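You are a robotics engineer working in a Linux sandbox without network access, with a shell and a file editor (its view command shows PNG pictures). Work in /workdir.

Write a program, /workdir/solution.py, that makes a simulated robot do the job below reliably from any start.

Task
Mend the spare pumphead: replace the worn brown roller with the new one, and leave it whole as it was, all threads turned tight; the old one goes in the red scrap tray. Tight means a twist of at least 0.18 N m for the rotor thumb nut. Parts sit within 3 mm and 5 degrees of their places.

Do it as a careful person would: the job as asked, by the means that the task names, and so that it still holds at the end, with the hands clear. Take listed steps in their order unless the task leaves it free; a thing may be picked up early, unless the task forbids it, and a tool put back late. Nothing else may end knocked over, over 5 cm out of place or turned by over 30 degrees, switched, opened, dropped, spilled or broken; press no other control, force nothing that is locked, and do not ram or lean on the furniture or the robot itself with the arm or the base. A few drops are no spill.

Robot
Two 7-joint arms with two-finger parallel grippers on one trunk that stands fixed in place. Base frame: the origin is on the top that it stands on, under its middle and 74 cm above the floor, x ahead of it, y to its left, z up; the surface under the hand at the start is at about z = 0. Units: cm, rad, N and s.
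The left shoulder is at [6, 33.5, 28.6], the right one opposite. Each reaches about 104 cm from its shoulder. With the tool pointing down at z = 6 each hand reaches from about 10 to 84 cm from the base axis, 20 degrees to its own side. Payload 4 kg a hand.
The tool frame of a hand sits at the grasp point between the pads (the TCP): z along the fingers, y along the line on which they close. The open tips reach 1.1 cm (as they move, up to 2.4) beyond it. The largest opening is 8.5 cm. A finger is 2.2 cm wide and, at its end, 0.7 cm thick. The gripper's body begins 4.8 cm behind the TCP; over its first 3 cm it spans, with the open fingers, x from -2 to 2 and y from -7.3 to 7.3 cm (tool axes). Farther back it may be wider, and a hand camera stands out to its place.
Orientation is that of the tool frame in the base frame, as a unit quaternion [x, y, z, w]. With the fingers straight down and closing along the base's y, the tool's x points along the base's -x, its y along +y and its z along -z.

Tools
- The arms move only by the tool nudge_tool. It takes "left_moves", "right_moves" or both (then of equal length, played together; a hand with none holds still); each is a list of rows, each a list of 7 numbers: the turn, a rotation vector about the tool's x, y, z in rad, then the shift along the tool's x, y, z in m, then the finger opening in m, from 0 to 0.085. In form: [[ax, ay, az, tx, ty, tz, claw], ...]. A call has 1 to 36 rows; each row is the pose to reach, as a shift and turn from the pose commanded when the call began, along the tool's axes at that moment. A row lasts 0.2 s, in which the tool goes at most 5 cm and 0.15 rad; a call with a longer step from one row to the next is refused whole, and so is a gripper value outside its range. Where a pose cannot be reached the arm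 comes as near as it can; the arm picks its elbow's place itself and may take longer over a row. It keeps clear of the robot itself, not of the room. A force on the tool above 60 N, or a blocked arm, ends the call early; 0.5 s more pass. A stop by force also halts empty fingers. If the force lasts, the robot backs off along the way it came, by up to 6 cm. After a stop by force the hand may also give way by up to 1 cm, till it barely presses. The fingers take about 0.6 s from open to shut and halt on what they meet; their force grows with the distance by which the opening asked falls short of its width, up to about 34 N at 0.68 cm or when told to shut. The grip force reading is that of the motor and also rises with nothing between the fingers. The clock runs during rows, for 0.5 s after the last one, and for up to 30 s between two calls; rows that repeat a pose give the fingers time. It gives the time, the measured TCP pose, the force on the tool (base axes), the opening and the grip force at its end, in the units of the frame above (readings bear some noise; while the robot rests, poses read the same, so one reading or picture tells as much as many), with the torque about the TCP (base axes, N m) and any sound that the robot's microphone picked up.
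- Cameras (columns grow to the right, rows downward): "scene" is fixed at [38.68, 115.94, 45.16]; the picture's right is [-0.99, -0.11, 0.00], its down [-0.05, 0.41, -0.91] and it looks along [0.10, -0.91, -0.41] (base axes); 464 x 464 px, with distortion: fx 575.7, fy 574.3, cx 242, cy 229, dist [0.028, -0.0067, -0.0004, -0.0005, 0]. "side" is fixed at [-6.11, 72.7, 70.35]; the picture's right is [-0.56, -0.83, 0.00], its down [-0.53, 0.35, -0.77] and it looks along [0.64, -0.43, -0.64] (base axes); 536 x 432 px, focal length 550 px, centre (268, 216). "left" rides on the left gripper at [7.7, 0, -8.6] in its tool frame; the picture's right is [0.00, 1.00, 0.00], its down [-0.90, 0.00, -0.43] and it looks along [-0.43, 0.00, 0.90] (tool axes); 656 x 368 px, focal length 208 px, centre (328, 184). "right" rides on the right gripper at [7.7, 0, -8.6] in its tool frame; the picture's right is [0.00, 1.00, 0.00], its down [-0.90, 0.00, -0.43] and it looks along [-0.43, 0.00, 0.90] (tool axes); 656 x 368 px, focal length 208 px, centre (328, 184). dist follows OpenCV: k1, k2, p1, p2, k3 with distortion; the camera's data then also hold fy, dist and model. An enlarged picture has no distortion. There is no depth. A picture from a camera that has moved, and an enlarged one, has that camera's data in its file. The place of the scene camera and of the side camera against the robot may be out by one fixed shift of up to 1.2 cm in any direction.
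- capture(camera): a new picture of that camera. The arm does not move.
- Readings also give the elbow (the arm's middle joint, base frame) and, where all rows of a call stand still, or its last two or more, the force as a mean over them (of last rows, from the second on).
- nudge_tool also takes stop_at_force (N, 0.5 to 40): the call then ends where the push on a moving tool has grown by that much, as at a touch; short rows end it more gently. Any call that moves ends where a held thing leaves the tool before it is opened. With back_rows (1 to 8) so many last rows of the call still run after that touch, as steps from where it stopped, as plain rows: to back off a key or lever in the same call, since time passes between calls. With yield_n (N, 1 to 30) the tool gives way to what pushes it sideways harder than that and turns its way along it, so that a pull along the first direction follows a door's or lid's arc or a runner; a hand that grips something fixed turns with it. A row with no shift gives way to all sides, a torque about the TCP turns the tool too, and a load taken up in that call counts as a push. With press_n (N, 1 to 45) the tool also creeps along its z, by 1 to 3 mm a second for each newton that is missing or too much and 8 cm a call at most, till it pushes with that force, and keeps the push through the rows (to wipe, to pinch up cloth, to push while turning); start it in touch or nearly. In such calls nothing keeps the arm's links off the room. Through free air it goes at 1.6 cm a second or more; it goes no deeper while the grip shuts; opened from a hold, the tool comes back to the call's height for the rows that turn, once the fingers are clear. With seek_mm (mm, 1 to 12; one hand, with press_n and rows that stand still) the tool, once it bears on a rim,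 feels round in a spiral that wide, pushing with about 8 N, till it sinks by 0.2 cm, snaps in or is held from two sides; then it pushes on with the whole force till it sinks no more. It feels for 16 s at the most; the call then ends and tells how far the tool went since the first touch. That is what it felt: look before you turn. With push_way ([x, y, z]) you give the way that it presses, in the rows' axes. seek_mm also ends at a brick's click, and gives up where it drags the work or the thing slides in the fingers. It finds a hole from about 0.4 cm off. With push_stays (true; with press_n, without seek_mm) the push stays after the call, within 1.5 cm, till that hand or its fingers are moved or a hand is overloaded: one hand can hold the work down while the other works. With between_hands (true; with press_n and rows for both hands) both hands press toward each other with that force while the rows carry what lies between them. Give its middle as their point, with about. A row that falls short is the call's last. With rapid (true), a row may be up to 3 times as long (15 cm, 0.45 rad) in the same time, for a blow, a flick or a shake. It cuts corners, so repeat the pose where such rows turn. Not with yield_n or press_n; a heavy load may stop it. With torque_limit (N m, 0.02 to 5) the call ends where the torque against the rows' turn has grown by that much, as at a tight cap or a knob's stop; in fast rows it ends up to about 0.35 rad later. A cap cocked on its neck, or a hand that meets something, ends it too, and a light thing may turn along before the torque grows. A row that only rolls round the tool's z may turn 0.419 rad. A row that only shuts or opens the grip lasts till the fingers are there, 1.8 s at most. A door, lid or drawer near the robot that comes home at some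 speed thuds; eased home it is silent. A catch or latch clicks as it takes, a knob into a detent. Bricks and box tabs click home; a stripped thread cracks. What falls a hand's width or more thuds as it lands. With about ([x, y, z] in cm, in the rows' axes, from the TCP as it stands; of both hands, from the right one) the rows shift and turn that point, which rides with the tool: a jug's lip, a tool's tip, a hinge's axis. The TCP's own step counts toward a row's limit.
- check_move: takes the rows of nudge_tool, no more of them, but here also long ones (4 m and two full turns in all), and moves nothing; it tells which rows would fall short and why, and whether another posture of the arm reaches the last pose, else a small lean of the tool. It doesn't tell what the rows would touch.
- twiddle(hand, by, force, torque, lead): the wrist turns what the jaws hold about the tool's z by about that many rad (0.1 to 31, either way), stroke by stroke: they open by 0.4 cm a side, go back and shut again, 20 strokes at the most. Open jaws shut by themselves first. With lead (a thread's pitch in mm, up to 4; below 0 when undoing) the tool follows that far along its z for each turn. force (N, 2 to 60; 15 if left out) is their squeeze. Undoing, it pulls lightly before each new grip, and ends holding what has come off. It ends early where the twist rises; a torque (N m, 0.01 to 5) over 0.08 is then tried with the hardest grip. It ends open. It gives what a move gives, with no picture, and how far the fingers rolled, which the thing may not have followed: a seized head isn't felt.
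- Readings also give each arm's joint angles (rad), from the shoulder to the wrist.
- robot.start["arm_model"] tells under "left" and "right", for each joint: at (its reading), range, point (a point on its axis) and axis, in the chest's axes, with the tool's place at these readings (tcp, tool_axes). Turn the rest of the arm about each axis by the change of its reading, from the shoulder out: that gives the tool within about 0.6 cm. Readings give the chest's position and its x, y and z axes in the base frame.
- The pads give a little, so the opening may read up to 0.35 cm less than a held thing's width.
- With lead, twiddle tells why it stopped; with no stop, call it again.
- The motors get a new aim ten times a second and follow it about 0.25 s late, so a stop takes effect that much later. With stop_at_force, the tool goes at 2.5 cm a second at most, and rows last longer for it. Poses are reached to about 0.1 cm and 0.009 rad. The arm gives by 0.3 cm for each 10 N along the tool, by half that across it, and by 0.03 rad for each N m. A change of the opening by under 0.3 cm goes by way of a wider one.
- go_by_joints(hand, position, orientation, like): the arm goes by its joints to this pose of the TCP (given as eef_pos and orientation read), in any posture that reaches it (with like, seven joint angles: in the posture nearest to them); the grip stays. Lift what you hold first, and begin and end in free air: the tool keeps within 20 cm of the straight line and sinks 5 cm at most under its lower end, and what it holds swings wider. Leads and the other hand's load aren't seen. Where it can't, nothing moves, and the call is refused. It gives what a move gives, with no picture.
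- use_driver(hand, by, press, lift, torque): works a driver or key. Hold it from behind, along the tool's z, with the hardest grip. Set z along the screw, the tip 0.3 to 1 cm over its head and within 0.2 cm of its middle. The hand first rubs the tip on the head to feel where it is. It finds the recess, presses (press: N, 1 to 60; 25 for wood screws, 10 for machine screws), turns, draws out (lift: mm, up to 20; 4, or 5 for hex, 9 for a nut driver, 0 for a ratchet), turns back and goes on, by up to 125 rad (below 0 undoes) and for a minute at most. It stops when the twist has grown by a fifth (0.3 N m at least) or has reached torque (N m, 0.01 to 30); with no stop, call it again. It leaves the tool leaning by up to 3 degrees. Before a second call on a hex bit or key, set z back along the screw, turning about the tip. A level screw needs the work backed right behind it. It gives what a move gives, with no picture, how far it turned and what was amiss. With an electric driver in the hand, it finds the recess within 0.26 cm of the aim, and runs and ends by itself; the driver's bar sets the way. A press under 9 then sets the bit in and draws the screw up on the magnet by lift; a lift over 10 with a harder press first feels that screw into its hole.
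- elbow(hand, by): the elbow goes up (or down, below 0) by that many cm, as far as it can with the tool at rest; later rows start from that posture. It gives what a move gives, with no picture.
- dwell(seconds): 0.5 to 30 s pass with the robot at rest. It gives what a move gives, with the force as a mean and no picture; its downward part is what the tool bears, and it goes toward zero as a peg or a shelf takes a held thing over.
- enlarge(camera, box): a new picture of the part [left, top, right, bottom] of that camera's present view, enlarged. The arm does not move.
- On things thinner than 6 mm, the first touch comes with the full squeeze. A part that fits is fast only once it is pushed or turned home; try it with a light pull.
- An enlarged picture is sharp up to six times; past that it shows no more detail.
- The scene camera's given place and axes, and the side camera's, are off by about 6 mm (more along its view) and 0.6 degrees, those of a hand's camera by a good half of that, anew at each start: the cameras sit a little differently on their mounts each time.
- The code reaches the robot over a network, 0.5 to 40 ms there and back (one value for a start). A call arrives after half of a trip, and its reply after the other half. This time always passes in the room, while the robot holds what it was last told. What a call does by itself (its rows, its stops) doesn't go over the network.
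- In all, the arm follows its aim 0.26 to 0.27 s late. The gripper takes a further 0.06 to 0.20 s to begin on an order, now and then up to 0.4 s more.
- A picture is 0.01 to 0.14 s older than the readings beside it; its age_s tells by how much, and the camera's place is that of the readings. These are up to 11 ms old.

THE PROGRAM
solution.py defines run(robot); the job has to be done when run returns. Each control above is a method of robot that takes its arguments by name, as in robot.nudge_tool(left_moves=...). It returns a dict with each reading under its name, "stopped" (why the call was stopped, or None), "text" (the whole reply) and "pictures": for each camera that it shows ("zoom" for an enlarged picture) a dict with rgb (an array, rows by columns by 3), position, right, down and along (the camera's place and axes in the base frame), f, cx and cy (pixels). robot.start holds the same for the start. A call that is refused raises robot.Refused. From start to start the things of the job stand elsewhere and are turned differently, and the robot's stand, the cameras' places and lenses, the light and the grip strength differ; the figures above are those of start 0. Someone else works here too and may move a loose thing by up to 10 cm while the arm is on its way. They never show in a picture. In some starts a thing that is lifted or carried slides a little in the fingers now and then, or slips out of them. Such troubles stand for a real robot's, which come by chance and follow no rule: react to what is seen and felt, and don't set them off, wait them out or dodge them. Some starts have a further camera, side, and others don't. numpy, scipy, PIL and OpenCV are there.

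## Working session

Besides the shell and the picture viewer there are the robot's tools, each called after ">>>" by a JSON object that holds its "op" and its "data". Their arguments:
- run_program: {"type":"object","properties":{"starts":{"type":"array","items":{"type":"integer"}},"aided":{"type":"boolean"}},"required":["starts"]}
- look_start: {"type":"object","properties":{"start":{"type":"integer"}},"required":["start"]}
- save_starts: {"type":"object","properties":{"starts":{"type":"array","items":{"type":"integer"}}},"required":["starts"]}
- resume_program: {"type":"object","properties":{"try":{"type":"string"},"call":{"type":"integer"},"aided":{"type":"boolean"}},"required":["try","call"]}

Start 0 reads:
time: 0.0
left_eef_pos: [38.23, 52.89, 34.41]
left_orientation: [0.0, 1.0, 0.0, 0.0]
left_ft_force: [-0.6, -0.7, 0.0]
left_torque: [-0.01, -0.02, 0.02]
left_gripper_width: 8.54
left_gripper_force: 0.1
left_joint angles: [-0.03, 0.173, 0.642, 1.578, -0.105, 1.426, -2.463]
left_elbow: [13.55, 33.71, 70.11]
right_eef_pos: [37.12, 6.18, 26.93]
right_orientation: [0.0, 1.0, 0.0, 0.0]
right_ft_force: [0.6, 0.6, -0.2]
right_torque: [0.0, 0.0, 0.0]
right_gripper_width: 8.53
right_gripper_force: 0.1
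right_joint angles: [0.895, 0.485, -0.003, 1.34, 0.002, 1.316, 2.243]
right_elbow: [18.89, -17.94, 65.86]
chest position: [0.01, 0.0, 28.58]
chest axes: [[1.0, -0.0002, 0.0], [0.0002, 1.0, 0.0], [0.0, 0.0, 1.0]]
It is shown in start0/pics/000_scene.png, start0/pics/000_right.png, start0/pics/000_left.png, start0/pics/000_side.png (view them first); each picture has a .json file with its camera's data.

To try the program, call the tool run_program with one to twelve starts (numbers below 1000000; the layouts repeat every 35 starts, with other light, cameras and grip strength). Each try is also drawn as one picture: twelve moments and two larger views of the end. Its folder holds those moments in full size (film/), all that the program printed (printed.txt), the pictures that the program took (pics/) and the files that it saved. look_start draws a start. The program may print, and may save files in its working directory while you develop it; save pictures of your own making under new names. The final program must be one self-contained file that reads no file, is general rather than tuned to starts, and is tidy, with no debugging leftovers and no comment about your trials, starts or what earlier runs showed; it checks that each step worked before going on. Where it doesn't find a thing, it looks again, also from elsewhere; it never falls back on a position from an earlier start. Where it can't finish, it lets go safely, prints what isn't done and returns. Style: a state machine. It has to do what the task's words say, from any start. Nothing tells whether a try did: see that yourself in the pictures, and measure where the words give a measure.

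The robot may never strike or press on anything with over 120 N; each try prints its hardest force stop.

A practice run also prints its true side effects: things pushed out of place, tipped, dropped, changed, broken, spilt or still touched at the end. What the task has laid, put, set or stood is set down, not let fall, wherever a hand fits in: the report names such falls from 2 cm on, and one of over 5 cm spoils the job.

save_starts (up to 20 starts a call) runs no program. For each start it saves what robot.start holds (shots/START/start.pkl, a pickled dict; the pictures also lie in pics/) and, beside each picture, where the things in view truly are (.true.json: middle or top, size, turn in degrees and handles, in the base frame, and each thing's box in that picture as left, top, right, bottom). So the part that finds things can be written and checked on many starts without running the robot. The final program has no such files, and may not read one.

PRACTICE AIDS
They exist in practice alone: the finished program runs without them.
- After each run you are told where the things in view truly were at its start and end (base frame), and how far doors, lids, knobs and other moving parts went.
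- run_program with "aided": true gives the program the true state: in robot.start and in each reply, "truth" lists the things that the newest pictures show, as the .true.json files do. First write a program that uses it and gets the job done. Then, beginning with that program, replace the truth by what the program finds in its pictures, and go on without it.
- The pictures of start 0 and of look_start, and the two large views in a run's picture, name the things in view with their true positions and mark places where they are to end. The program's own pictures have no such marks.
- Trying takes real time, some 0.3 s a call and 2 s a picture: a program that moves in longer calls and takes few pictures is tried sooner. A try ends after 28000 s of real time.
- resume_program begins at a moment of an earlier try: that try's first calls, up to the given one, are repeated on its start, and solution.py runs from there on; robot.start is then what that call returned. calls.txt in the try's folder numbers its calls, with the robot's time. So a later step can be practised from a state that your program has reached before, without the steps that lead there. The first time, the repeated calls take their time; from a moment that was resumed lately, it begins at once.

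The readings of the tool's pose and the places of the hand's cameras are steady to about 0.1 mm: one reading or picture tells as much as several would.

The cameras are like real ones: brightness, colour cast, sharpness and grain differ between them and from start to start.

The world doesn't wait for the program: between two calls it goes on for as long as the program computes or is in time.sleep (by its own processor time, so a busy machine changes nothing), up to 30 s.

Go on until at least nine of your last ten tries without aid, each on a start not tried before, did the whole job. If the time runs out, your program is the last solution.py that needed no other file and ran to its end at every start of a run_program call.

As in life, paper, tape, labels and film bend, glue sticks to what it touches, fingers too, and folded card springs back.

```bash
cd /workdir; ls -laR . | head -50; for f in start0/pics/*.json; do echo $f; cat $f; echo; done; nproc; free -g; python3 -c "import numpy, scipy, cv2, PIL; print(numpy.__version__, scipy.__version__, cv2.__version__, PIL.__version__)"; pip list 2>/dev/null
```

```text
.:
total 16
drwxr-xr-x  4 agent agent 4096 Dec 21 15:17 .
drwxr-xr-x 22 root  root  4096 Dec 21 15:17 ..
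drwxr-xr-x  2 agent agent 4096 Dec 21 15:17 pics
drwxr-xr-x  3 agent agent 4096 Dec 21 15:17 start0

./pics:
total 8
drwxr-xr-x 2 agent agent 4096 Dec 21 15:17 .
drwxr-xr-x 4 agent agent 4096 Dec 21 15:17 ..

./start0:
total 12
drwxr-xr-x 3 agent agent 4096 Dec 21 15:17 .
drwxr-xr-x 4 agent agent 4096 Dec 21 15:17 ..
drwxr-xr-x 2 agent agent 4096 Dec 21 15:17 pics

./start0/pics:
total 1108
drwxr-xr-x 2 agent agent   4096 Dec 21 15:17 .
drwxr-xr-x 3 agent agent   4096 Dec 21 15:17 ..
-rw-r--r-- 1 agent agent    194 Jan  1  1970 000_left.json
-rw-r--r-- 1 agent agent 299974 Jan  1  1970 000_left.png
-rw-r--r-- 1 agent agent    189 Jan  1  1970 000_right.json
-rw-r--r-- 1 agent agent 273195 Jan  1  1970 000_right.png
-rw-r--r-- 1 agent agent    275 Jan  1  1970 000_scene.json
-rw-r--r-- 1 agent agent 239876 Jan  1  1970 000_scene.png
-rw-r--r-- 1 agent agent    194 Jan  1  1970 000_side.json
-rw-r--r-- 1 agent agent 288655 Jan  1  1970 000_side.png
start0/pics/000_left.json
{"position": [30.53, 52.87, 42.98], "right": [-0.0003, 1.0, -0.0006], "down": [0.9026, 0.0005, 0.4305], "along": [0.4305, -0.0004, -0.9026], "f": 208.2, "cx": 328.0, "cy": 184.0, "age_s": 0.022}
start0/pics/000_right.json
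{"position": [29.33, 6.17, 35.52], "right": [-0.0007, 1.0, -0.0003], "down": [0.9026, 0.0007, 0.4305], "along": [0.4305, 0.0, -0.9026], "f": 208.2, "cx": 328.0, "cy": 184.0, "age_s": 0.037}
start0/pics/000_scene.json
{"position": [38.68, 115.94, 45.16], "right": [-0.9938, -0.1116, 0.0], "down": [-0.0458, 0.408, -0.9118], "along": [0.1017, -0.9061, -0.4106], "f": 575.7, "cx": 242.0, "cy": 229.0, "fy": 574.3, "dist": [0.028, -0.0067, -0.0004, -0.0005, 0], "model": "radial", "age_s": 0.098}
start0/pics/000_side.json
{"position": [-6.11, 72.7, 70.35], "right": [-0.5584, -0.8296, 0.0], "down": [-0.5273, 0.3549, -0.772], "along": [0.6404, -0.4311, -0.6356], "f": 550.4, "cx": 268.0, "cy": 216.0, "age_s": 0.098}
2
               total        used        free      shared  buff/cache   available
Mem:               3           0           3           0           0           3
Swap:              0           0           0
2.3.5 1.16.1 4.12.0 12.3.0
```

View /workdir/start0/pics/000_scene.png

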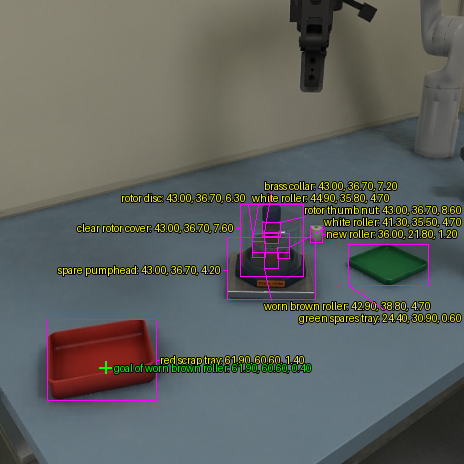

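View /workdir/start0/pics/000_right.png

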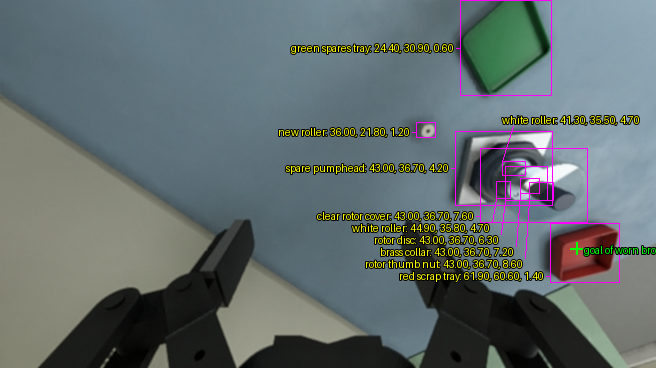

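View /workdir/start0/pics/000_left.png

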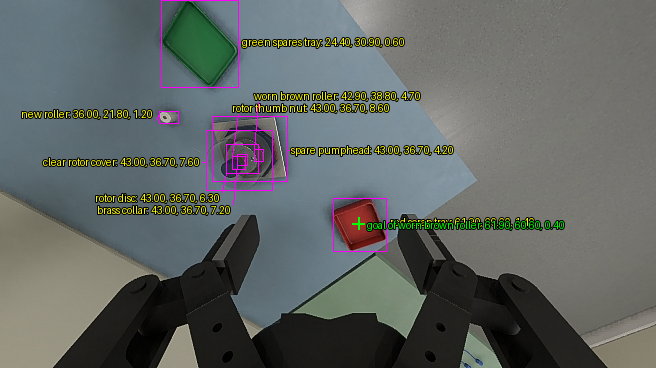

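View /workdir/start0/pics/000_side.png

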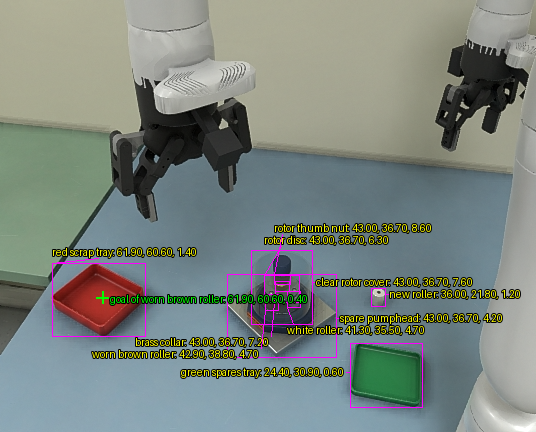

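>>> {"op": "save_starts", "data": {"starts": [0,1,2,3,4,5,6,7,8,9,10,11,12,13,14,15,16,17,18,19]}}

```text
shots/0: start.pkl, pics/000_scene.true.json, pics/000_right.true.json, pics/000_left.true.json, pics/000_side.true.json
shots/1: start.pkl, pics/000_scene.true.json, pics/000_right.true.json, pics/000_left.true.json, pics/000_side.true.json
shots/2: start.pkl, pics/000_scene.true.json, pics/000_right.true.json, pics/000_left.true.json, pics/000_side.true.json
shots/3: start.pkl, pics/000_scene.true.json, pics/000_right.true.json, pics/000_left.true.json, pics/000_side.true.json
shots/4: start.pkl, pics/000_scene.true.json, pics/000_right.true.json, pics/000_left.true.json, pics/000_side.true.json
shots/5: start.pkl, pics/000_scene.true.json, pics/000_right.true.json, pics/000_left.true.json, pics/000_side.true.json
shots/6: start.pkl, pics/000_scene.true.json, pics/000_right.true.json, pics/000_left.true.json, pics/000_side.true.json
shots/7: start.pkl, pics/000_scene.true.json, pics/000_right.true.json, pics/000_left.true.json, pics/000_side.true.json
shots/8: start.pkl, pics/000_scene.true.json, pics/000_right.true.json, pics/000_left.true.json, pics/000_side.true.json
shots/9: start.pkl, pics/000_scene.true.json, pics/000_right.true.json, pics/000_left.true.json, pics/000_side.true.json
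shots/10: start.pkl, pics/000_scene.true.json, pics/000_right.true.json, pics/000_left.true.json, pics/000_side.true.json
shots/11: start.pkl, pics/000_scene.true.json, pics/000_right.true.json, pics/000_left.true.json, pics/000_side.true.json
shots/12: start.pkl, pics/000_scene.true.json, pics/000_right.true.json, pics/000_left.true.json, pics/000_side.true.json
shots/13: start.pkl, pics/000_scene.true.json, pics/000_right.true.json, pics/000_left.true.json, pics/000_side.true.json
shots/14: start.pkl, pics/000_scene.true.json, pics/000_right.true.json, pics/000_left.true.json, pics/000_side.true.json
shots/15: start.pkl, pics/000_scene.true.json, pics/000_right.true.json, pics/000_left.true.json, pics/000_side.true.json
shots/16: start.pkl, pics/000_scene.true.json, pics/000_right.true.json, pics/000_left.true.json, pics/000_side.true.json
shots/17: start.pkl, pics/000_scene.true.json, pics/000_right.true.json, pics/000_left.true.json, pics/000_side.true.json
shots/18: start.pkl, pics/000_scene.true.json, pics/000_right.true.json, pics/000_left.true.json, pics/000_side.true.json
shots/19: start.pkl, pics/000_scene.true.json, pics/000_right.true.json, pics/000_left.true.json, pics/000_side.true.json
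```

>>> {"op": "save_starts", "data": {"starts": [20,21,22,23,24,25,26,27,28,29,30,31,32,33,34]}}

```text
shots/20: start.pkl, pics/000_scene.true.json, pics/000_right.true.json, pics/000_left.true.json, pics/000_side.true.json
shots/21: start.pkl, pics/000_scene.true.json, pics/000_right.true.json, pics/000_left.true.json, pics/000_side.true.json
shots/22: start.pkl, pics/000_scene.true.json, pics/000_right.true.json, pics/000_left.true.json, pics/000_side.true.json
shots/23: start.pkl, pics/000_scene.true.json, pics/000_right.true.json, pics/000_left.true.json, pics/000_side.true.json
shots/24: start.pkl, pics/000_scene.true.json, pics/000_right.true.json, pics/000_left.true.json, pics/000_side.true.json
shots/25: start.pkl, pics/000_scene.true.json, pics/000_right.true.json, pics/000_left.true.json, pics/000_side.true.json
shots/26: start.pkl, pics/000_scene.true.json, pics/000_right.true.json, pics/000_left.true.json, pics/000_side.true.json
shots/27: start.pkl, pics/000_scene.true.json, pics/000_right.true.json, pics/000_left.true.json, pics/000_side.true.json
shots/28: start.pkl, pics/000_scene.true.json, pics/000_right.true.json, pics/000_left.true.json, pics/000_side.true.json
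shots/29: start.pkl, pics/000_scene.true.json, pics/000_right.true.json, pics/000_left.true.json, pics/000_side.true.json
shots/30: start.pkl, pics/000_scene.true.json, pics/000_right.true.json, pics/000_left.true.json, pics/000_side.true.json
shots/31: start.pkl, pics/000_scene.true.json, pics/000_right.true.json, pics/000_left.true.json, pics/000_side.true.json
shots/32: start.pkl, pics/000_scene.true.json, pics/000_right.true.json, pics/000_left.true.json, pics/000_side.true.json
shots/33: start.pkl, pics/000_scene.true.json, pics/000_right.true.json, pics/000_left.true.json, pics/000_side.true.json
shots/34: start.pkl, pics/000_scene.true.json, pics/000_right.true.json, pics/000_left.true.json, pics/000_side.true.json
```

```bash
cd /workdir; ls shots/0 shots/0/pics; cat shots/0/pics/000_left.true.json; echo; python3 -c "
import pickle
d=pickle.load(open('shots/0/start.pkl','rb'))
for k,v in d.items():
    if k=='pictures':
        for c,p in v.items(): print(c,{a:(b.shape if a=='rgb' else b) for a,b in p.items()})
    else: print(k,repr(v))
"
```

```text
shots/0:
pics
start.pkl

shots/0/pics:
000_left.json
000_left.png
000_left.true.json
000_right.json
000_right.png
000_right.true.json
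000_scene.json
000_scene.png
000_scene.true.json
000_side.json
000_side.png
000_side.true.json
{"time_s": 0.0, "things": [{"name": "spare pumphead", "centre": [43.0, 36.7, 4.2], "size": [12.8, 12.8, 8.5], "yaw": -175.0, "tilt": 0, "foot_top_z": [0.0, 8.5], "box": [212, 116, 287, 181]}, {"name": "new roller", "centre": [36.0, 21.8, 1.2], "size": [2.0, 2.0, 2.4], "yaw": 67.0, "tilt": 0, "foot_top_z": [0.0, 2.4], "box": [159, 111, 178, 123]}, {"name": "white roller", "centre": [41.3, 35.5, 4.7], "size": [2.0, 2.0, 2.4], "yaw": -175.0, "tilt": 0, "foot_top_z": [3.5, 5.9]}, {"name": "white roller", "centre": [44.9, 35.8, 4.7], "size": [2.0, 2.0, 2.4], "yaw": -175.0, "tilt": 0, "foot_top_z": [3.5, 5.9]}, {"name": "rotor disc", "centre": [43.0, 36.7, 6.3], "size": [5.6, 5.6, 0.6], "yaw": -175.0, "tilt": 0, "foot_top_z": [6.0, 6.6], "box": [226, 144, 258, 173]}, {"name": "brass collar", "centre": [43.0, 36.7, 7.2], "size": [2.2, 2.2, 1.2], "yaw": -175.0, "tilt": 0, "foot_top_z": [6.6, 7.8], "box": [237, 154, 247, 165]}, {"name": "rotor thumb nut", "centre": [43.0, 36.7, 8.6], "size": [2.6, 2.6, 1.7], "yaw": -175.0, "tilt": 0, "foot_top_z": [7.8, 9.5], "box": [232, 156, 245, 169]}, {"name": "clear rotor cover", "centre": [43.0, 36.7, 7.6], "size": [9.5, 9.5, 9.1], "yaw": -175.0, "tilt": 0, "foot_top_z": [3.0, 12.1], "box": [206, 130, 272, 190]}, {"name": "worn brown roller", "centre": [42.9, 38.8, 4.7], "size": [2.0, 2.0, 2.4], "yaw": -175.0, "tilt": 0, "foot_top_z": [3.5, 5.9], "box": [254, 149, 263, 161]}, {"name": "red scrap tray", "top": [61.9, 60.6, 0.4], "size": [10.8, 8.8], "yaw": -157.0}, {"name": "green spares tray", "centre": [24.4, 30.9, 0.6], "size": [10.0, 9.0, 1.2], "yaw": -137.0, "tilt": 0, "foot_top_z": [0.0, 1.2], "box": [161, 0, 238, 87]}, {"name": "red scrap tray",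 "centre": [61.9, 60.6, 1.4], "size": [12.0, 10.0, 2.8], "yaw": -157.0, "tilt": 0, "foot_top_z": [0.0, 2.8], "box": [333, 198, 386, 251]}]}
stopped None
text 'time: 0.0\nleft_eef_pos: [38.23, 52.89, 34.41]\nleft_orientation: [0.0, 1.0, 0.0, 0.0]\nleft_ft_force: [-0.6, -0.7, 0.0]\nleft_torque: [-0.01, -0.02, 0.02]\nleft_gripper_width: 8.54\nleft_gripper_force: 0.1\nleft_joint angles: [-0.03, 0.173, 0.642, 1.578, -0.105, 1.426, -2.463]\nleft_elbow: [13.55, 33.71, 70.11]\nright_eef_pos: [37.12, 6.18, 26.93]\nright_orientation: [0.0, 1.0, 0.0, 0.0]\nright_ft_force: [0.6, 0.6, -0.2]\nright_torque: [0.0, 0.0, 0.0]\nright_gripper_width: 8.53\nright_gripper_force: 0.1\nright_joint angles: [0.895, 0.485, -0.003, 1.34, 0.002, 1.316, 2.243]\nright_elbow: [18.89, -17.94, 65.86]\nchest position: [0.01, 0.0, 28.58]\nchest axes: [[1.0, -0.0002, 0.0], [0.0002, 1.0, 0.0], [0.0, 0.0, 1.0]]'
time 0.0
left_eef_pos [38.23, 52.89, 34.41]
left_orientation [0.0, 1.0, 0.0, 0.0]
left_ft_force [-0.6, -0.7, 0.0]
left_torque [-0.01, -0.02, 0.02]
left_gripper_width 8.54
left_gripper_force 0.1
left_joint angles [-0.03, 0.173, 0.642, 1.578, -0.105, 1.426, -2.463]
left_elbow [13.55, 33.71, 70.11]
right_eef_pos [37.12, 6.18, 26.93]
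right_orientation [0.0, 1.0, 0.0, 0.0]
right_ft_force [0.6, 0.6, -0.2]
right_torque [0.0, 0.0, 0.0]
right_gripper_width 8.53
right_gripper_force 0.1
right_joint angles [0.895, 0.485, -0.003, 1.34, 0.002, 1.316, 2.243]
right_elbow [18.89, -17.94, 65.86]
chest position [0.01, 0.0, 28.58]
chest axes [[1.0, -0.0002, 0.0], [0.0002, 1.0, 0.0], [0.0, 0.0, 1.0]]
scene {'position': array([ 38.68, 115.94,  45.16]), 'right': array([-0.9938, -0.1116,  0.    ]), 'down': array([-0.0458,  0.408 , -0.9118]), 'along': array([ 0.1017, -0.9061, -0.4106]), 'f': 575.7, 'cx': 242.0, 'cy': 229.0, 'fy': 574.3, 'dist': array([ 0.028 , -0.0067, -0.0004, -0.0005,  0.    ]), 'model': 'radial', 'age_s': 0.098, 'rgb': (464, 464, 3)}
right {'position': array([29.33,  6.17, 35.52]), 'right': array([-7.e-04,  1.e+00, -3.e-04]), 'down': array([9.026e-01, 7.000e-04, 4.305e-01]), 'along': array([ 0.4305,  0.    , -0.9026]), 'f': 208.2, 'cx': 328.0, 'cy': 184.0, 'age_s': 0.037, 'rgb': (368, 656, 3)}
left {'position': array([30.53, 52.87, 42.98]), 'right': array([-3.e-04,  1.e+00, -6.e-04]), 'down': array([9.026e-01, 5.000e-04, 4.305e-01]), 'along': array([ 4.305e-01, -4.000e-04, -9.026e-01]), 'f': 208.2, 'cx': 328.0, 'cy': 184.0, 'age_s': 0.022, 'rgb': (368, 656, 3)}
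side {'position': array([-6.11, 72.7 , 70.35]), 'right': array([-0.5584, -0.8296,  0.    ]), 'down': array([-0.5273,  0.3549, -0.772 ]), 'along': array([ 0.6404, -0.4311, -0.6356]), 'f': 550.4, 'cx': 268.0, 'cy': 216.0, 'age_s': 0.098, 'rgb': (432, 536, 3)}
arm_model {'left': {'at': [-0.02932, 0.17261, 0.64158, 1.5776, -0.10402, 1.42593, -2.46249], 'range': [[-3.05433, 3.05433], [-2.19911, 2.19911], [-3.05433, 3.05433], [0.03491, 2.53073], [-3.05433, 3.05433], [-2.04204, 2.04204], [-3.05433, 3.05433]], 'point': [[6.0, 33.0, -12.83], [5.98, 33.54, 0.0], [9.58, 34.28, 20.73], [13.58, 33.89, 41.39], [30.02, 46.34, 38.32], [38.19, 52.9, 36.79], [38.2, 52.89, 20.04]], 'axis': [[0.0, 0.0, -1.0], [-0.0292, 0.9996, 0.0], [0.1716, 0.005, 0.9851], [-0.6128, 0.7835, 0.1028], [0.7702, 0.6213, -0.1442], [-0.6279, 0.7783, -0.0001], [0.0001, 0.0, -1.0]], 'slides': [False, False, False, False, False, False, False], 'tcp': [38.2, 52.89, 5.84], 'tool_axes': [[-1.0, 0.0003, -0.0001], [0.0003, 1.0, 0.0], [0.0001, 0.0, -1.0]]}, 'right': {'at': [0.89483, 0.48468, -0.00349, 1.34111, 0.00157, 1.31563, 2.2431], 'range': [[-3.05433, 3.05433], [-2.19911, 2.19911], [-3.05433, 3.05433], [0.03491, 2.53073], [-3.05433, 3.05433], [-2.04204, 2.04204], [-3.05433, 3.05433]], 'point': [[6.0, -33.0, -12.83], [6.42, -33.34, 0.0], [13.05, -26.09, 18.62], [18.69, -18.04, 37.23], [30.75, -1.87, 31.98], [37.12, 6.16, 29.3], [37.11, 6.17, 12.56]], 'axis': [[0.0, 0.0, 1.0], [-0.7801, 0.6257, 0.0], [-0.2916, -0.3635, -0.8848], [-0.782, 0.6233, 0.0017], [-0.6028, -0.757, 0.2523], [-0.7823, 0.6229, 0.0001], [-0.0001, -0.0001, 1.0]], 'slides': [False, False, False, False, False, False, False], 'tcp': [37.11, 6.18, -1.65], 'tool_axes': [[-1.0, 0.0003, -0.0001], [0.0003, 1.0, 0.0001], [0.0001, 0.0001, -1.0]]}}
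```

```bash
cd /workdir; cat > lib_dev.py <<'EOF'
import pickle, json, glob, os
import numpy as np
def load(s):
    d=pickle.load(open(f'/workdir/shots/{s}/start.pkl','rb'))
    th={}
    for f in sorted(glob.glob(f'/workdir/shots/{s}/pics/*.true.json')):
        for t in json.load(open(f))['things']:
            key=(t['name'], tuple(t.get('centre',t.get('top'))))
            th[key]=t
    return d,list(th.values())
EOF
python3 -c "
from lib_dev import *
for s in range(35):
    d,th=load(s)
    print('==',s,list(d['pictures']),d['left_eef_pos'],d['right_eef_pos'],d['chest position'], d['left_orientation'], np.round(d['pictures']['scene']['position']), d['pictures']['left']['f'], d['pictures']['left']['rgb'].shape)
    print('   ',' | '.join('%s %s %s y%s'%(t['name'][:14],t['centre'],t['size'],t['yaw']) for t in th if 'centre' in t and t['name'] in ('spare pumphead','new roller','red scrap tray','green spares tray')))
    oth=[t['name'] for t in th if t['name'] not in ('spare pumphead','new roller','red scrap tray','green spares tray','white roller','rotor disc','brass collar','rotor thumb nut','clear rotor cover','worn brown roller')]
    if oth: print('    other',oth)
"
```

```text
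== 0 ['scene', 'right', 'left', 'side'] [38.23, 52.89, 34.41] [37.12, 6.18, 26.93] [0.01, 0.0, 28.58] [0.0, 1.0, 0.0, 0.0] [ 39. 116.  45.] 208.2 (368, 656, 3)
    spare pumphead [43.0, 36.7, 4.2] [12.8, 12.8, 8.5] y-175.0 | new roller [36.0, 21.8, 1.2] [2.0, 2.0, 2.4] y67.0 | green spares t [24.4, 30.9, 0.6] [10.0, 9.0, 1.2] y-137.0 | red scrap tray [61.9, 60.6, 1.4] [12.0, 10.0, 2.8] y-157.0
== 1 ['scene', 'right', 'left', 'side'] [41.9, 46.65, 26.35] [37.4, 4.26, 35.83] [0.01, -0.01, 28.58] [0.0, 1.0, 0.0, 0.0] [ 59. 116.  33.] 208.2 (368, 656, 3)
    spare pumphead [30.5, 34.2, 4.2] [12.8, 12.8, 8.5] y-172.0 | new roller [23.8, 45.4, 1.2] [2.0, 2.0, 2.4] y15.0 | red scrap tray [44.5, 62.6, 1.4] [12.0, 10.0, 2.8] y-160.0 | green spares t [15.4, 17.9, 0.6] [10.0, 9.0, 1.2] y-116.0
    other ['flow frame']
== 2 ['scene', 'right', 'left', 'side'] [42.25, 50.67, 35.31] [37.64, 0.38, 25.99] [-0.01, -0.0, 28.57] [0.0, 1.0, 0.0, 0.0] [ 21. 139.  48.] 208.2 (368, 656, 3)
    spare pumphead [37.4, 32.3, 4.2] [12.8, 12.8, 8.5] y-157.0 | new roller [14.8, 17.1, 1.6] [2.0, 2.0, 2.4] y-74.0 | red scrap tray [53.8, 51.7, 1.4] [12.0, 10.0, 2.8] y-141.0 | green spares t [16.6, 18.1, 0.6] [10.0, 9.0, 1.2] y-103.0
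== 3 ['scene', 'right', 'left', 'side'] [45.22, -8.22, 26.88] [41.91, -56.04, 30.65] [-0.01, -0.01, 28.58] [-0.001, 1.0, 0.0, 0.0] [116. -18.  48.] 208.2 (368, 656, 3)
    spare pumphead [49.0, -34.7, 4.2] [12.8, 12.8, 8.5] y-174.0 | new roller [33.8, -26.4, 1.2] [2.0, 2.0, 2.4] y78.0 | green spares t [35.1, -12.1, 0.6] [10.0, 9.0, 1.2] y126.0 | red scrap tray [61.6, -52.2, 1.4] [12.0, 10.0, 2.8] y104.0
== 4 ['scene', 'right', 'left', 'side'] [37.61, -1.13, 35.32] [46.77, -49.29, 31.46] [0.0, -0.0, 28.59] [0.0, 1.0, 0.0, 0.0] [123. -49.  43.] 208.2 (368, 656, 3)
    spare pumphead [40.1, -40.2, 4.2] [12.8, 12.8, 8.5] y70.0 | new roller [42.2, -3.2, 1.2] [2.0, 2.0, 2.4] y-8.0 | red scrap tray [65.2, -47.8, 1.4] [12.0, 10.0, 2.8] y156.0 | green spares t [28.6, -17.7, 0.6] [10.0, 9.0, 1.2] y108.0
== 5 ['scene', 'right', 'left', 'side'] [45.99, -0.28, 35.94] [43.7, -47.67, 26.41] [0.0, 0.0, 28.58] [0.0, 1.0, 0.001, -0.001] [36. 74. 60.] 208.2 (368, 656, 3)
    spare pumphead [45.3, -29.3, 4.2] [12.8, 12.8, 8.5] y164.0 | new roller [40.9, -6.0, 1.2] [2.0, 2.0, 2.4] y-17.0 | red scrap tray [58.8, -42.7, 1.4] [12.0, 10.0, 2.8] y140.0 | green spares t [25.3, -10.2, 0.6] [10.0, 9.0, 1.2] y135.0
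== 6 ['scene', 'right', 'left', 'side'] [40.0, 56.47, 30.52] [37.15, 5.92, 28.63] [0.02, 0.0, 28.57] [0.0, 1.0, 0.0, 0.0] [ 37. 111.  34.] 208.2 (368, 656, 3)
    spare pumphead [45.8, 30.7, 4.2] [12.8, 12.8, 8.5] y-169.0 | new roller [25.0, 22.0, 1.2] [2.0, 2.0, 2.4] y79.0 | red scrap tray [51.4, 53.3, 1.4] [12.0, 10.0, 2.8] y-102.0 | green spares t [17.4, 14.7, 0.6] [10.0, 9.0, 1.2] y-128.0
== 7 ['scene', 'right', 'left', 'side'] [45.16, -8.6, 27.98] [35.11, -51.96, 35.43] [0.01, 0.01, 28.59] [0.0, 1.0, 0.0, 0.0] [39. 39. 30.] 208.2 (368, 656, 3)
    spare pumphead [46.4, -35.0, 4.2] [12.8, 12.8, 8.5] y151.0 | new roller [34.3, -26.8, 1.2] [2.0, 2.0, 2.4] y4.0 | green spares t [29.7, -17.6, 0.6] [10.0, 9.0, 1.2] y150.0 | red scrap tray [59.2, -50.8, 1.4] [12.0, 10.0, 2.8] y169.0
== 8 ['scene', 'right', 'left', 'side'] [53.47, -9.61, 25.22] [43.94, -60.07, 32.33] [0.01, 0.0, 28.59] [0.0, 1.0, 0.0, 0.0] [121. -47.  32.] 208.2 (368, 656, 3)
    spare pumphead [44.2, -34.9, 4.2] [12.8, 12.8, 8.5] y123.0 | new roller [45.2, -8.9, 1.2] [2.0, 2.0, 2.4] y-162.0 | green spares t [37.1, -19.2, 0.6] [10.0, 9.0, 1.2] y125.0 | red scrap tray [60.4, -49.2, 1.4] [12.0, 10.0, 2.8] y150.0
== 9 ['scene', 'right', 'left', 'side'] [45.83, -4.05, 35.95] [42.83, -47.73, 35.53] [-0.01, -0.0, 28.57] [-0.001, 1.0, -0.001, 0.0] [145. -30.  35.] 208.2 (368, 656, 3)
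    spare pumphead [32.8, -33.1, 4.2] [12.8, 12.8, 8.5] y74.0 | new roller [36.5, -17.9, 1.2] [2.0, 2.0, 2.4] y85.0 | red scrap tray [51.7, -19.9, 1.4] [12.0, 10.0, 2.8] y-8.0 | green spares t [27.4, -3.6, 0.6] [10.0, 9.0, 1.2] y106.0
== 10 ['scene', 'right', 'left', 'side'] [54.31, 1.87, 29.55] [40.66, -46.92, 27.74] [-0.0, 0.01, 28.56] [0.0, 1.0, 0.0, 0.0] [23. 45. 34.] 208.2 (368, 656, 3)
    spare pumphead [50.2, -23.3, 4.2] [12.8, 12.8, 8.5] y86.0 | new roller [54.0, -3.5, 1.2] [2.0, 2.0, 2.4] y94.0 | green spares t [34.2, -4.8, 0.6] [10.0, 9.0, 1.2] y152.0 | red scrap tray [64.8, -34.7, 1.4] [12.0, 10.0, 2.8] y159.0
== 11 ['scene', 'right', 'left', 'side'] [43.13, 15.96, 30.98] [48.75, -24.05, 31.87] [-0.01, -0.0, 28.6] [0.0, 1.0, 0.0, 0.0] [96. 75. 55.] 208.2 (368, 656, 3)
    spare pumphead [44.2, -3.1, 4.2] [12.8, 12.8, 8.5] y99.0 | new roller [22.9, 11.4, 1.2] [2.0, 2.0, 2.4] y20.0 | green spares t [34.8, 13.5, 0.6] [10.0, 9.0, 1.2] y83.0 | red scrap tray [21.3, -10.4, 1.4] [12.0, 10.0, 2.8] y106.0
== 12 ['scene', 'right', 'left', 'side'] [37.46, -3.47, 28.01] [43.78, -61.19, 25.78] [-0.0, -0.01, 28.58] [0.0, 1.0, 0.0, 0.0] [55. 34. 49.] 208.2 (368, 656, 3)
    spare pumphead [48.6, -28.8, 4.2] [12.8, 12.8, 8.5] y138.0 | new roller [35.3, -21.2, 1.2] [2.0, 2.0, 2.4] y148.0 | green spares t [26.7, -7.7, 0.6] [10.0, 9.0, 1.2] y142.0 | red scrap tray [57.8, -44.4, 1.4] [12.0, 10.0, 2.8] y111.0
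== 13 ['scene', 'right', 'left', 'side'] [45.97, 1.41, 35.92] [38.78, -51.99, 33.5] [-0.01, -0.02, 28.55] [-0.001, 1.0, 0.0, 0.0] [116.  59.  42.] 208.2 (368, 656, 3)
    spare pumphead [43.0, -17.5, 4.2] [12.8, 12.8, 8.5] y154.0 | new roller [38.4, -3.4, 1.2] [2.0, 2.0, 2.4] y128.0 | red scrap tray [58.5, -45.5, 1.4] [12.0, 10.0, 2.8] y115.0 | green spares t [23.2, -9.1, 0.6] [10.0, 9.0, 1.2] y127.0
== 14 ['scene', 'right', 'left', 'side'] [45.95, 1.95, 35.93] [45.38, -43.33, 28.42] [-0.0, -0.01, 28.57] [-0.001, 1.0, 0.0, 0.0] [42. 52. 47.] 208.2 (368, 656, 3)
    spare pumphead [37.8, -7.6, 4.2] [12.8, 12.8, 8.5] y133.0 | new roller [49.7, -10.7, 1.2] [2.0, 2.0, 2.4] y-42.0 | red scrap tray [40.6, -35.3, 1.4] [12.0, 10.0, 2.8] y169.0 | green spares t [23.5, 0.3, 0.6] [10.0, 9.0, 1.2] y117.0
== 15 ['scene', 'right', 'left', 'side'] [53.97, -6.21, 32.56] [43.88, -56.57, 31.62] [-0.02, 0.0, 28.56] [0.0, 1.0, 0.0, 0.001] [115. -31.  46.] 208.2 (368, 656, 3)
    spare pumphead [40.6, -17.1, 4.2] [12.8, 12.8, 8.5] y76.0 | new roller [16.1, -2.0, 1.2] [2.0, 2.0, 2.4] y22.0 | red scrap tray [57.3, -39.6, 1.4] [12.0, 10.0, 2.8] y145.0 | green spares t [24.3, -6.0, 0.6] [10.0, 9.0, 1.2] y135.0
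== 16 ['scene', 'right', 'left', 'side'] [54.13, -4.82, 33.18] [39.23, -51.2, 32.42] [-0.01, -0.02, 28.58] [0.0, 1.0, 0.0, 0.0] [22. 47. 32.] 208.2 (368, 656, 3)
    spare pumphead [48.8, -23.0, 4.2] [12.8, 12.8, 8.5] y160.0 | new roller [19.8, -13.3, 1.2] [2.0, 2.0, 2.4] y-57.0 | red scrap tray [59.7, -42.8, 1.4] [12.0, 10.0, 2.8] y162.0 | green spares t [33.1, -13.8, 0.6] [10.0, 9.0, 1.2] y159.0
== 17 ['scene', 'right', 'left', 'side'] [37.18, -5.83, 26.22] [39.62, -43.76, 32.77] [0.01, -0.0, 28.59] [-0.001, 1.0, 0.0, 0.0] [59. 57. 88.] 208.2 (368, 656, 3)
    spare pumphead [43.1, -33.5, 4.2] [12.8, 12.8, 8.5] y126.0 | new roller [36.1, -3.7, 1.2] [2.0, 2.0, 2.4] y25.0 | green spares t [27.7, -12.9, 0.6] [10.0, 9.0, 1.2] y128.0 | red scrap tray [55.9, -45.3, 1.4] [12.0, 10.0, 2.8] y156.0
== 18 ['scene', 'right', 'left', 'side'] [53.98, -6.13, 29.16] [42.59, -46.02, 35.05] [0.02, -0.01, 28.58] [0.0, 1.0, 0.0, 0.0] [33. 81. 50.] 208.2 (368, 656, 3)
    spare pumphead [35.4, -34.3, 4.2] [12.8, 12.8, 8.5] y152.0 | new roller [50.8, -40.6, 1.2] [2.0, 2.0, 2.4] y-144.0 | red scrap tray [52.5, -25.5, 1.4] [12.0, 10.0, 2.8] y152.0 | green spares t [33.8, -9.4, 0.6] [10.0, 9.0, 1.2] y165.0
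== 19 ['scene', 'right', 'left', 'side'] [53.63, 8.86, 28.08] [44.31, -44.46, 25.61] [0.02, 0.01, 28.57] [0.0, 1.0, 0.0, 0.0] [ 50. -94.  40.] 208.2 (368, 656, 3)
    spare pumphead [20.5, -4.5, 4.2] [12.8, 12.8, 8.5] y48.0 | new roller [40.6, 1.0, 1.2] [2.0, 2.0, 2.4] y143.0 | red scrap tray [28.3, -24.3, 1.4] [12.0, 10.0, 2.8] y107.0 | green spares t [30.8, 19.5, 0.6] [10.0, 9.0, 1.2] y117.0
== 20 ['scene', 'right', 'left', 'side'] [42.61, 17.29, 32.68] [48.51, -24.5, 29.55] [0.0, -0.02, 28.59] [0.0, 1.0, 0.0, 0.0] [ 92. -42.  37.] 208.2 (368, 656, 3)
    spare pumphead [21.7, 2.8, 4.2] [12.8, 12.8, 8.5] y78.0 | new roller [20.6, 26.4, 1.2] [2.0, 2.0, 2.4] y-89.0 | green spares t [30.8, 19.6, 0.6] [10.0, 9.0, 1.2] y91.0 | red scrap tray [26.9, -28.9, 1.4] [12.0, 10.0, 2.8] y117.0
== 21 ['scene', 'right', 'left', 'side'] [36.9, -7.37, 34.51] [41.11, -62.96, 29.02] [-0.0, -0.0, 28.57] [0.0, 1.0, 0.0, 0.0] [44. 75. 59.] 208.2 (368, 656, 3)
    spare pumphead [46.1, -25.2, 4.2] [12.8, 12.8, 8.5] y145.0 | new roller [45.2, -1.7, 1.2] [2.0, 2.0, 2.4] y131.0 | green spares t [25.4, -13.9, 0.6] [10.0, 9.0, 1.2] y174.0 | red scrap tray [60.5, -47.9, 1.4] [12.0, 10.0, 2.8] y124.0
== 22 ['scene', 'right', 'left', 'side'] [54.07, -5.29, 31.83] [45.89, -50.49, 33.39] [0.02, -0.0, 28.58] [0.0, 1.0, 0.0, 0.0] [91. 69. 36.] 208.2 (368, 656, 3)
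    spare pumphead [50.4, -41.6, 4.2] [12.8, 12.8, 8.5] y129.0 | new roller [34.4, -24.1, 1.6] [2.0, 2.0, 2.4] y-103.0 | red scrap tray [66.7, -49.3, 1.4] [12.0, 10.0, 2.8] y108.0 | green spares t [31.5, -21.4, 0.6] [10.0, 9.0, 1.2] y106.0
== 23 ['scene', 'right', 'left', 'side'] [43.75, 61.2, 26.46] [37.6, 1.6, 27.05] [-0.0, -0.0, 28.59] [0.0, 1.0, 0.0, 0.001] [ 27. 104.  34.] 208.2 (368, 656, 3)
    spare pumphead [30.7, 32.7, 4.2] [12.8, 12.8, 8.5] y-119.0 | new roller [11.9, 21.5, 1.6] [2.0, 2.0, 2.4] y15.0 | red scrap tray [40.3, 47.3, 1.4] [12.0, 10.0, 2.8] y-104.0 | green spares t [10.3, 18.1, 0.6] [10.0, 9.0, 1.2] y-164.0
== 24 ['scene', 'right', 'left', 'side'] [45.97, -1.42, 35.96] [42.4, -43.3, 31.89] [0.0, -0.01, 28.59] [0.0, 1.0, -0.001, 0.0] [95. 18. 41.] 208.2 (368, 656, 3)
    spare pumphead [33.2, -9.2, 4.2] [12.8, 12.8, 8.5] y135.0 | new roller [24.5, 13.6, 1.2] [2.0, 2.0, 2.4] y24.0 | red scrap tray [30.9, -35.5, 1.4] [12.0, 10.0, 2.8] y106.0 | green spares t [35.2, 13.6, 0.6] [10.0, 9.0, 1.2] y84.0
== 25 ['scene', 'right', 'left', 'side'] [47.34, 26.73, 30.24] [49.93, -21.44, 25.19] [-0.0, -0.01, 28.59] [0.0, 1.0, 0.0, 0.0] [77. 10. 77.] 208.2 (368, 656, 3)
    spare pumphead [27.8, 4.2, 4.2] [12.8, 12.8, 8.5] y96.0 | new roller [35.8, 15.9, 1.2] [2.0, 2.0, 2.4] y-23.0 | red scrap tray [21.4, -18.1, 1.4] [12.0, 10.0, 2.8] y6.0 | green spares t [22.7, 20.4, 0.6] [10.0, 9.0, 1.2] y66.0
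== 26 ['scene', 'right', 'left', 'side'] [54.1, -4.99, 29.96] [43.42, -61.44, 26.6] [-0.01, 0.01, 28.56] [0.0, 1.0, 0.0, 0.0] [148. -63.  60.] 208.2 (368, 656, 3)
    spare pumphead [54.9, -28.4, 4.2] [12.8, 12.8, 8.5] y80.0 | new roller [36.1, -16.4, 1.6] [2.0, 2.0, 2.4] y-105.0 | red scrap tray [61.2, -51.0, 1.4] [12.0, 10.0, 2.8] y103.0 | green spares t [32.1, -17.6, 0.6] [10.0, 9.0, 1.2] y155.0
    other ['plate board']
== 27 ['scene', 'right', 'left', 'side'] [53.9, 6.97, 30.48] [46.11, -36.79, 28.55] [0.0, -0.02, 28.6] [-0.001, 1.0, 0.0, 0.0] [43. 55. 49.] 208.2 (368, 656, 3)
    spare pumphead [41.6, -12.0, 4.2] [12.8, 12.8, 8.5] y140.0 | new roller [30.3, 7.6, 1.2] [2.0, 2.0, 2.4] y137.0 | red scrap tray [50.0, -35.8, 1.4] [12.0, 10.0, 2.8] y110.0
== 28 ['scene', 'right', 'left', 'side'] [45.95, -2.18, 35.95] [42.43, -62.14, 27.19] [0.02, -0.0, 28.58] [-0.001, 1.0, -0.001, 0.0] [88. 27. 46.] 208.2 (368, 656, 3)
    spare pumphead [38.9, -27.0, 4.2] [12.8, 12.8, 8.5] y119.0 | new roller [54.0, -31.6, 1.2] [2.0, 2.0, 2.4] y-91.0 | red scrap tray [59.0, -43.0, 1.4] [12.0, 10.0, 2.8] y136.0 | green spares t [32.2, -8.8, 0.6] [10.0, 9.0, 1.2] y143.0
== 29 ['scene', 'right', 'left', 'side'] [54.23, 3.52, 29.74] [39.02, -42.56, 32.93] [-0.01, 0.0, 28.59] [0.0, 1.0, 0.0, 0.0] [ 91. -63.  38.] 208.2 (368, 656, 3)
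    spare pumphead [20.5, -4.3, 4.2] [12.8, 12.8, 8.5] y20.0 | new roller [41.9, 4.4, 1.2] [2.0, 2.0, 2.4] y-3.0 | red scrap tray [28.1, -25.9, 1.4] [12.0, 10.0, 2.8] y79.0 | green spares t [30.6, 11.7, 0.6] [10.0, 9.0, 1.2] y76.0
== 30 ['scene', 'right', 'left', 'side'] [53.71, 8.27, 33.67] [46.76, -42.45, 34.88] [0.0, -0.01, 28.56] [0.0, 1.0, 0.0, 0.0] [148.  19.  46.] 208.2 (368, 656, 3)
    spare pumphead [38.2, -9.5, 4.2] [12.8, 12.8, 8.5] y78.0 | new roller [11.8, -3.4, 1.2] [2.0, 2.0, 2.4] y48.0 | red scrap tray [46.4, -32.1, 1.4] [12.0, 10.0, 2.8] y133.0
== 31 ['scene', 'right', 'left', 'side'] [45.95, -1.92, 35.96] [44.61, -43.61, 30.04] [-0.01, -0.01, 28.58] [-0.001, 1.0, -0.001, 0.001] [ 94. -67.  44.] 208.2 (368, 656, 3)
    spare pumphead [44.0, -20.8, 4.2] [12.8, 12.8, 8.5] y144.0 | new roller [32.1, -25.4, 1.2] [2.0, 2.0, 2.4] y-12.0 | red scrap tray [51.4, -37.6, 1.4] [12.0, 10.0, 2.8] y164.0 | green spares t [25.2, -2.4, 0.6] [10.0, 9.0, 1.2] y136.0
== 32 ['scene', 'right', 'left', 'side'] [54.33, 0.01, 28.57] [43.19, -45.48, 35.36] [-0.01, -0.01, 28.57] [0.0, 1.0, 0.0, 0.0] [48. 47. 49.] 208.2 (368, 656, 3)
    spare pumphead [39.0, -31.9, 4.2] [12.8, 12.8, 8.5] y143.0 | new roller [37.1, -15.8, 1.2] [2.0, 2.0, 2.4] y171.0 | red scrap tray [56.6, -43.2, 1.4] [12.0, 10.0, 2.8] y166.0 | green spares t [29.7, -9.7, 0.6] [10.0, 9.0, 1.2] y135.0
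== 33 ['scene', 'right', 'left', 'side'] [53.82, 7.4, 33.61] [50.45, -48.24, 25.13] [0.0, -0.01, 28.58] [0.0, 1.0, 0.0, 0.0] [117.   8.  44.] 208.2 (368, 656, 3)
    spare pumphead [39.3, -10.3, 4.2] [12.8, 12.8, 8.5] y97.0 | new roller [17.8, -4.5, 1.2] [2.0, 2.0, 2.4] y44.0 | red scrap tray [47.1, -28.6, 1.4] [12.0, 10.0, 2.8] y154.0
== 34 ['scene', 'right', 'left', 'side'] [53.52, 9.48, 27.69] [42.12, -34.36, 29.07] [0.01, -0.01, 28.58] [-0.001, 1.0, 0.0, 0.0] [76. 56. 47.] 208.2 (368, 656, 3)
    spare pumphead [35.1, -8.4, 4.2] [12.8, 12.8, 8.5] y85.0 | new roller [13.1, -4.1, 1.2] [2.0, 2.0, 2.4] y166.0 | red scrap tray [49.7, -29.2, 1.4] [12.0, 10.0, 2.8] y144.0
```

```bash
cd /workdir; mkdir -p view; cat > sheet.py <<'EOF'
import sys
from lib_dev import *
from PIL import Image, ImageDraw
def sheet(starts,name):
    rows=[]
    for s in starts:
        d,th=load(s)
        ims=[Image.fromarray(d['pictures'][c]['rgb']) for c in ('scene','side','left','right') if c in d['pictures']]
        ims=[i.resize((int(i.width*300/i.height),300)) for i in ims]
        W=sum(i.width for i in ims)
        r=Image.new('RGB',(W,300)); x=0
        for i in ims: r.paste(i,(x,0)); x+=i.width
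        ImageDraw.Draw(r).text((2,2),str(s),fill=(255,255,0))
        rows.append(r)
    o=Image.new('RGB',(max(r.width for r in rows),300*len(rows)))
    for k,r in enumerate(rows): o.paste(r,(0,300*k))
    o.save(name)
for k in range(7): sheet(range(5*k,5*k+5),f'view/sheet{k}.png')
EOF
python3 sheet.py
```

```text
(no output)
```

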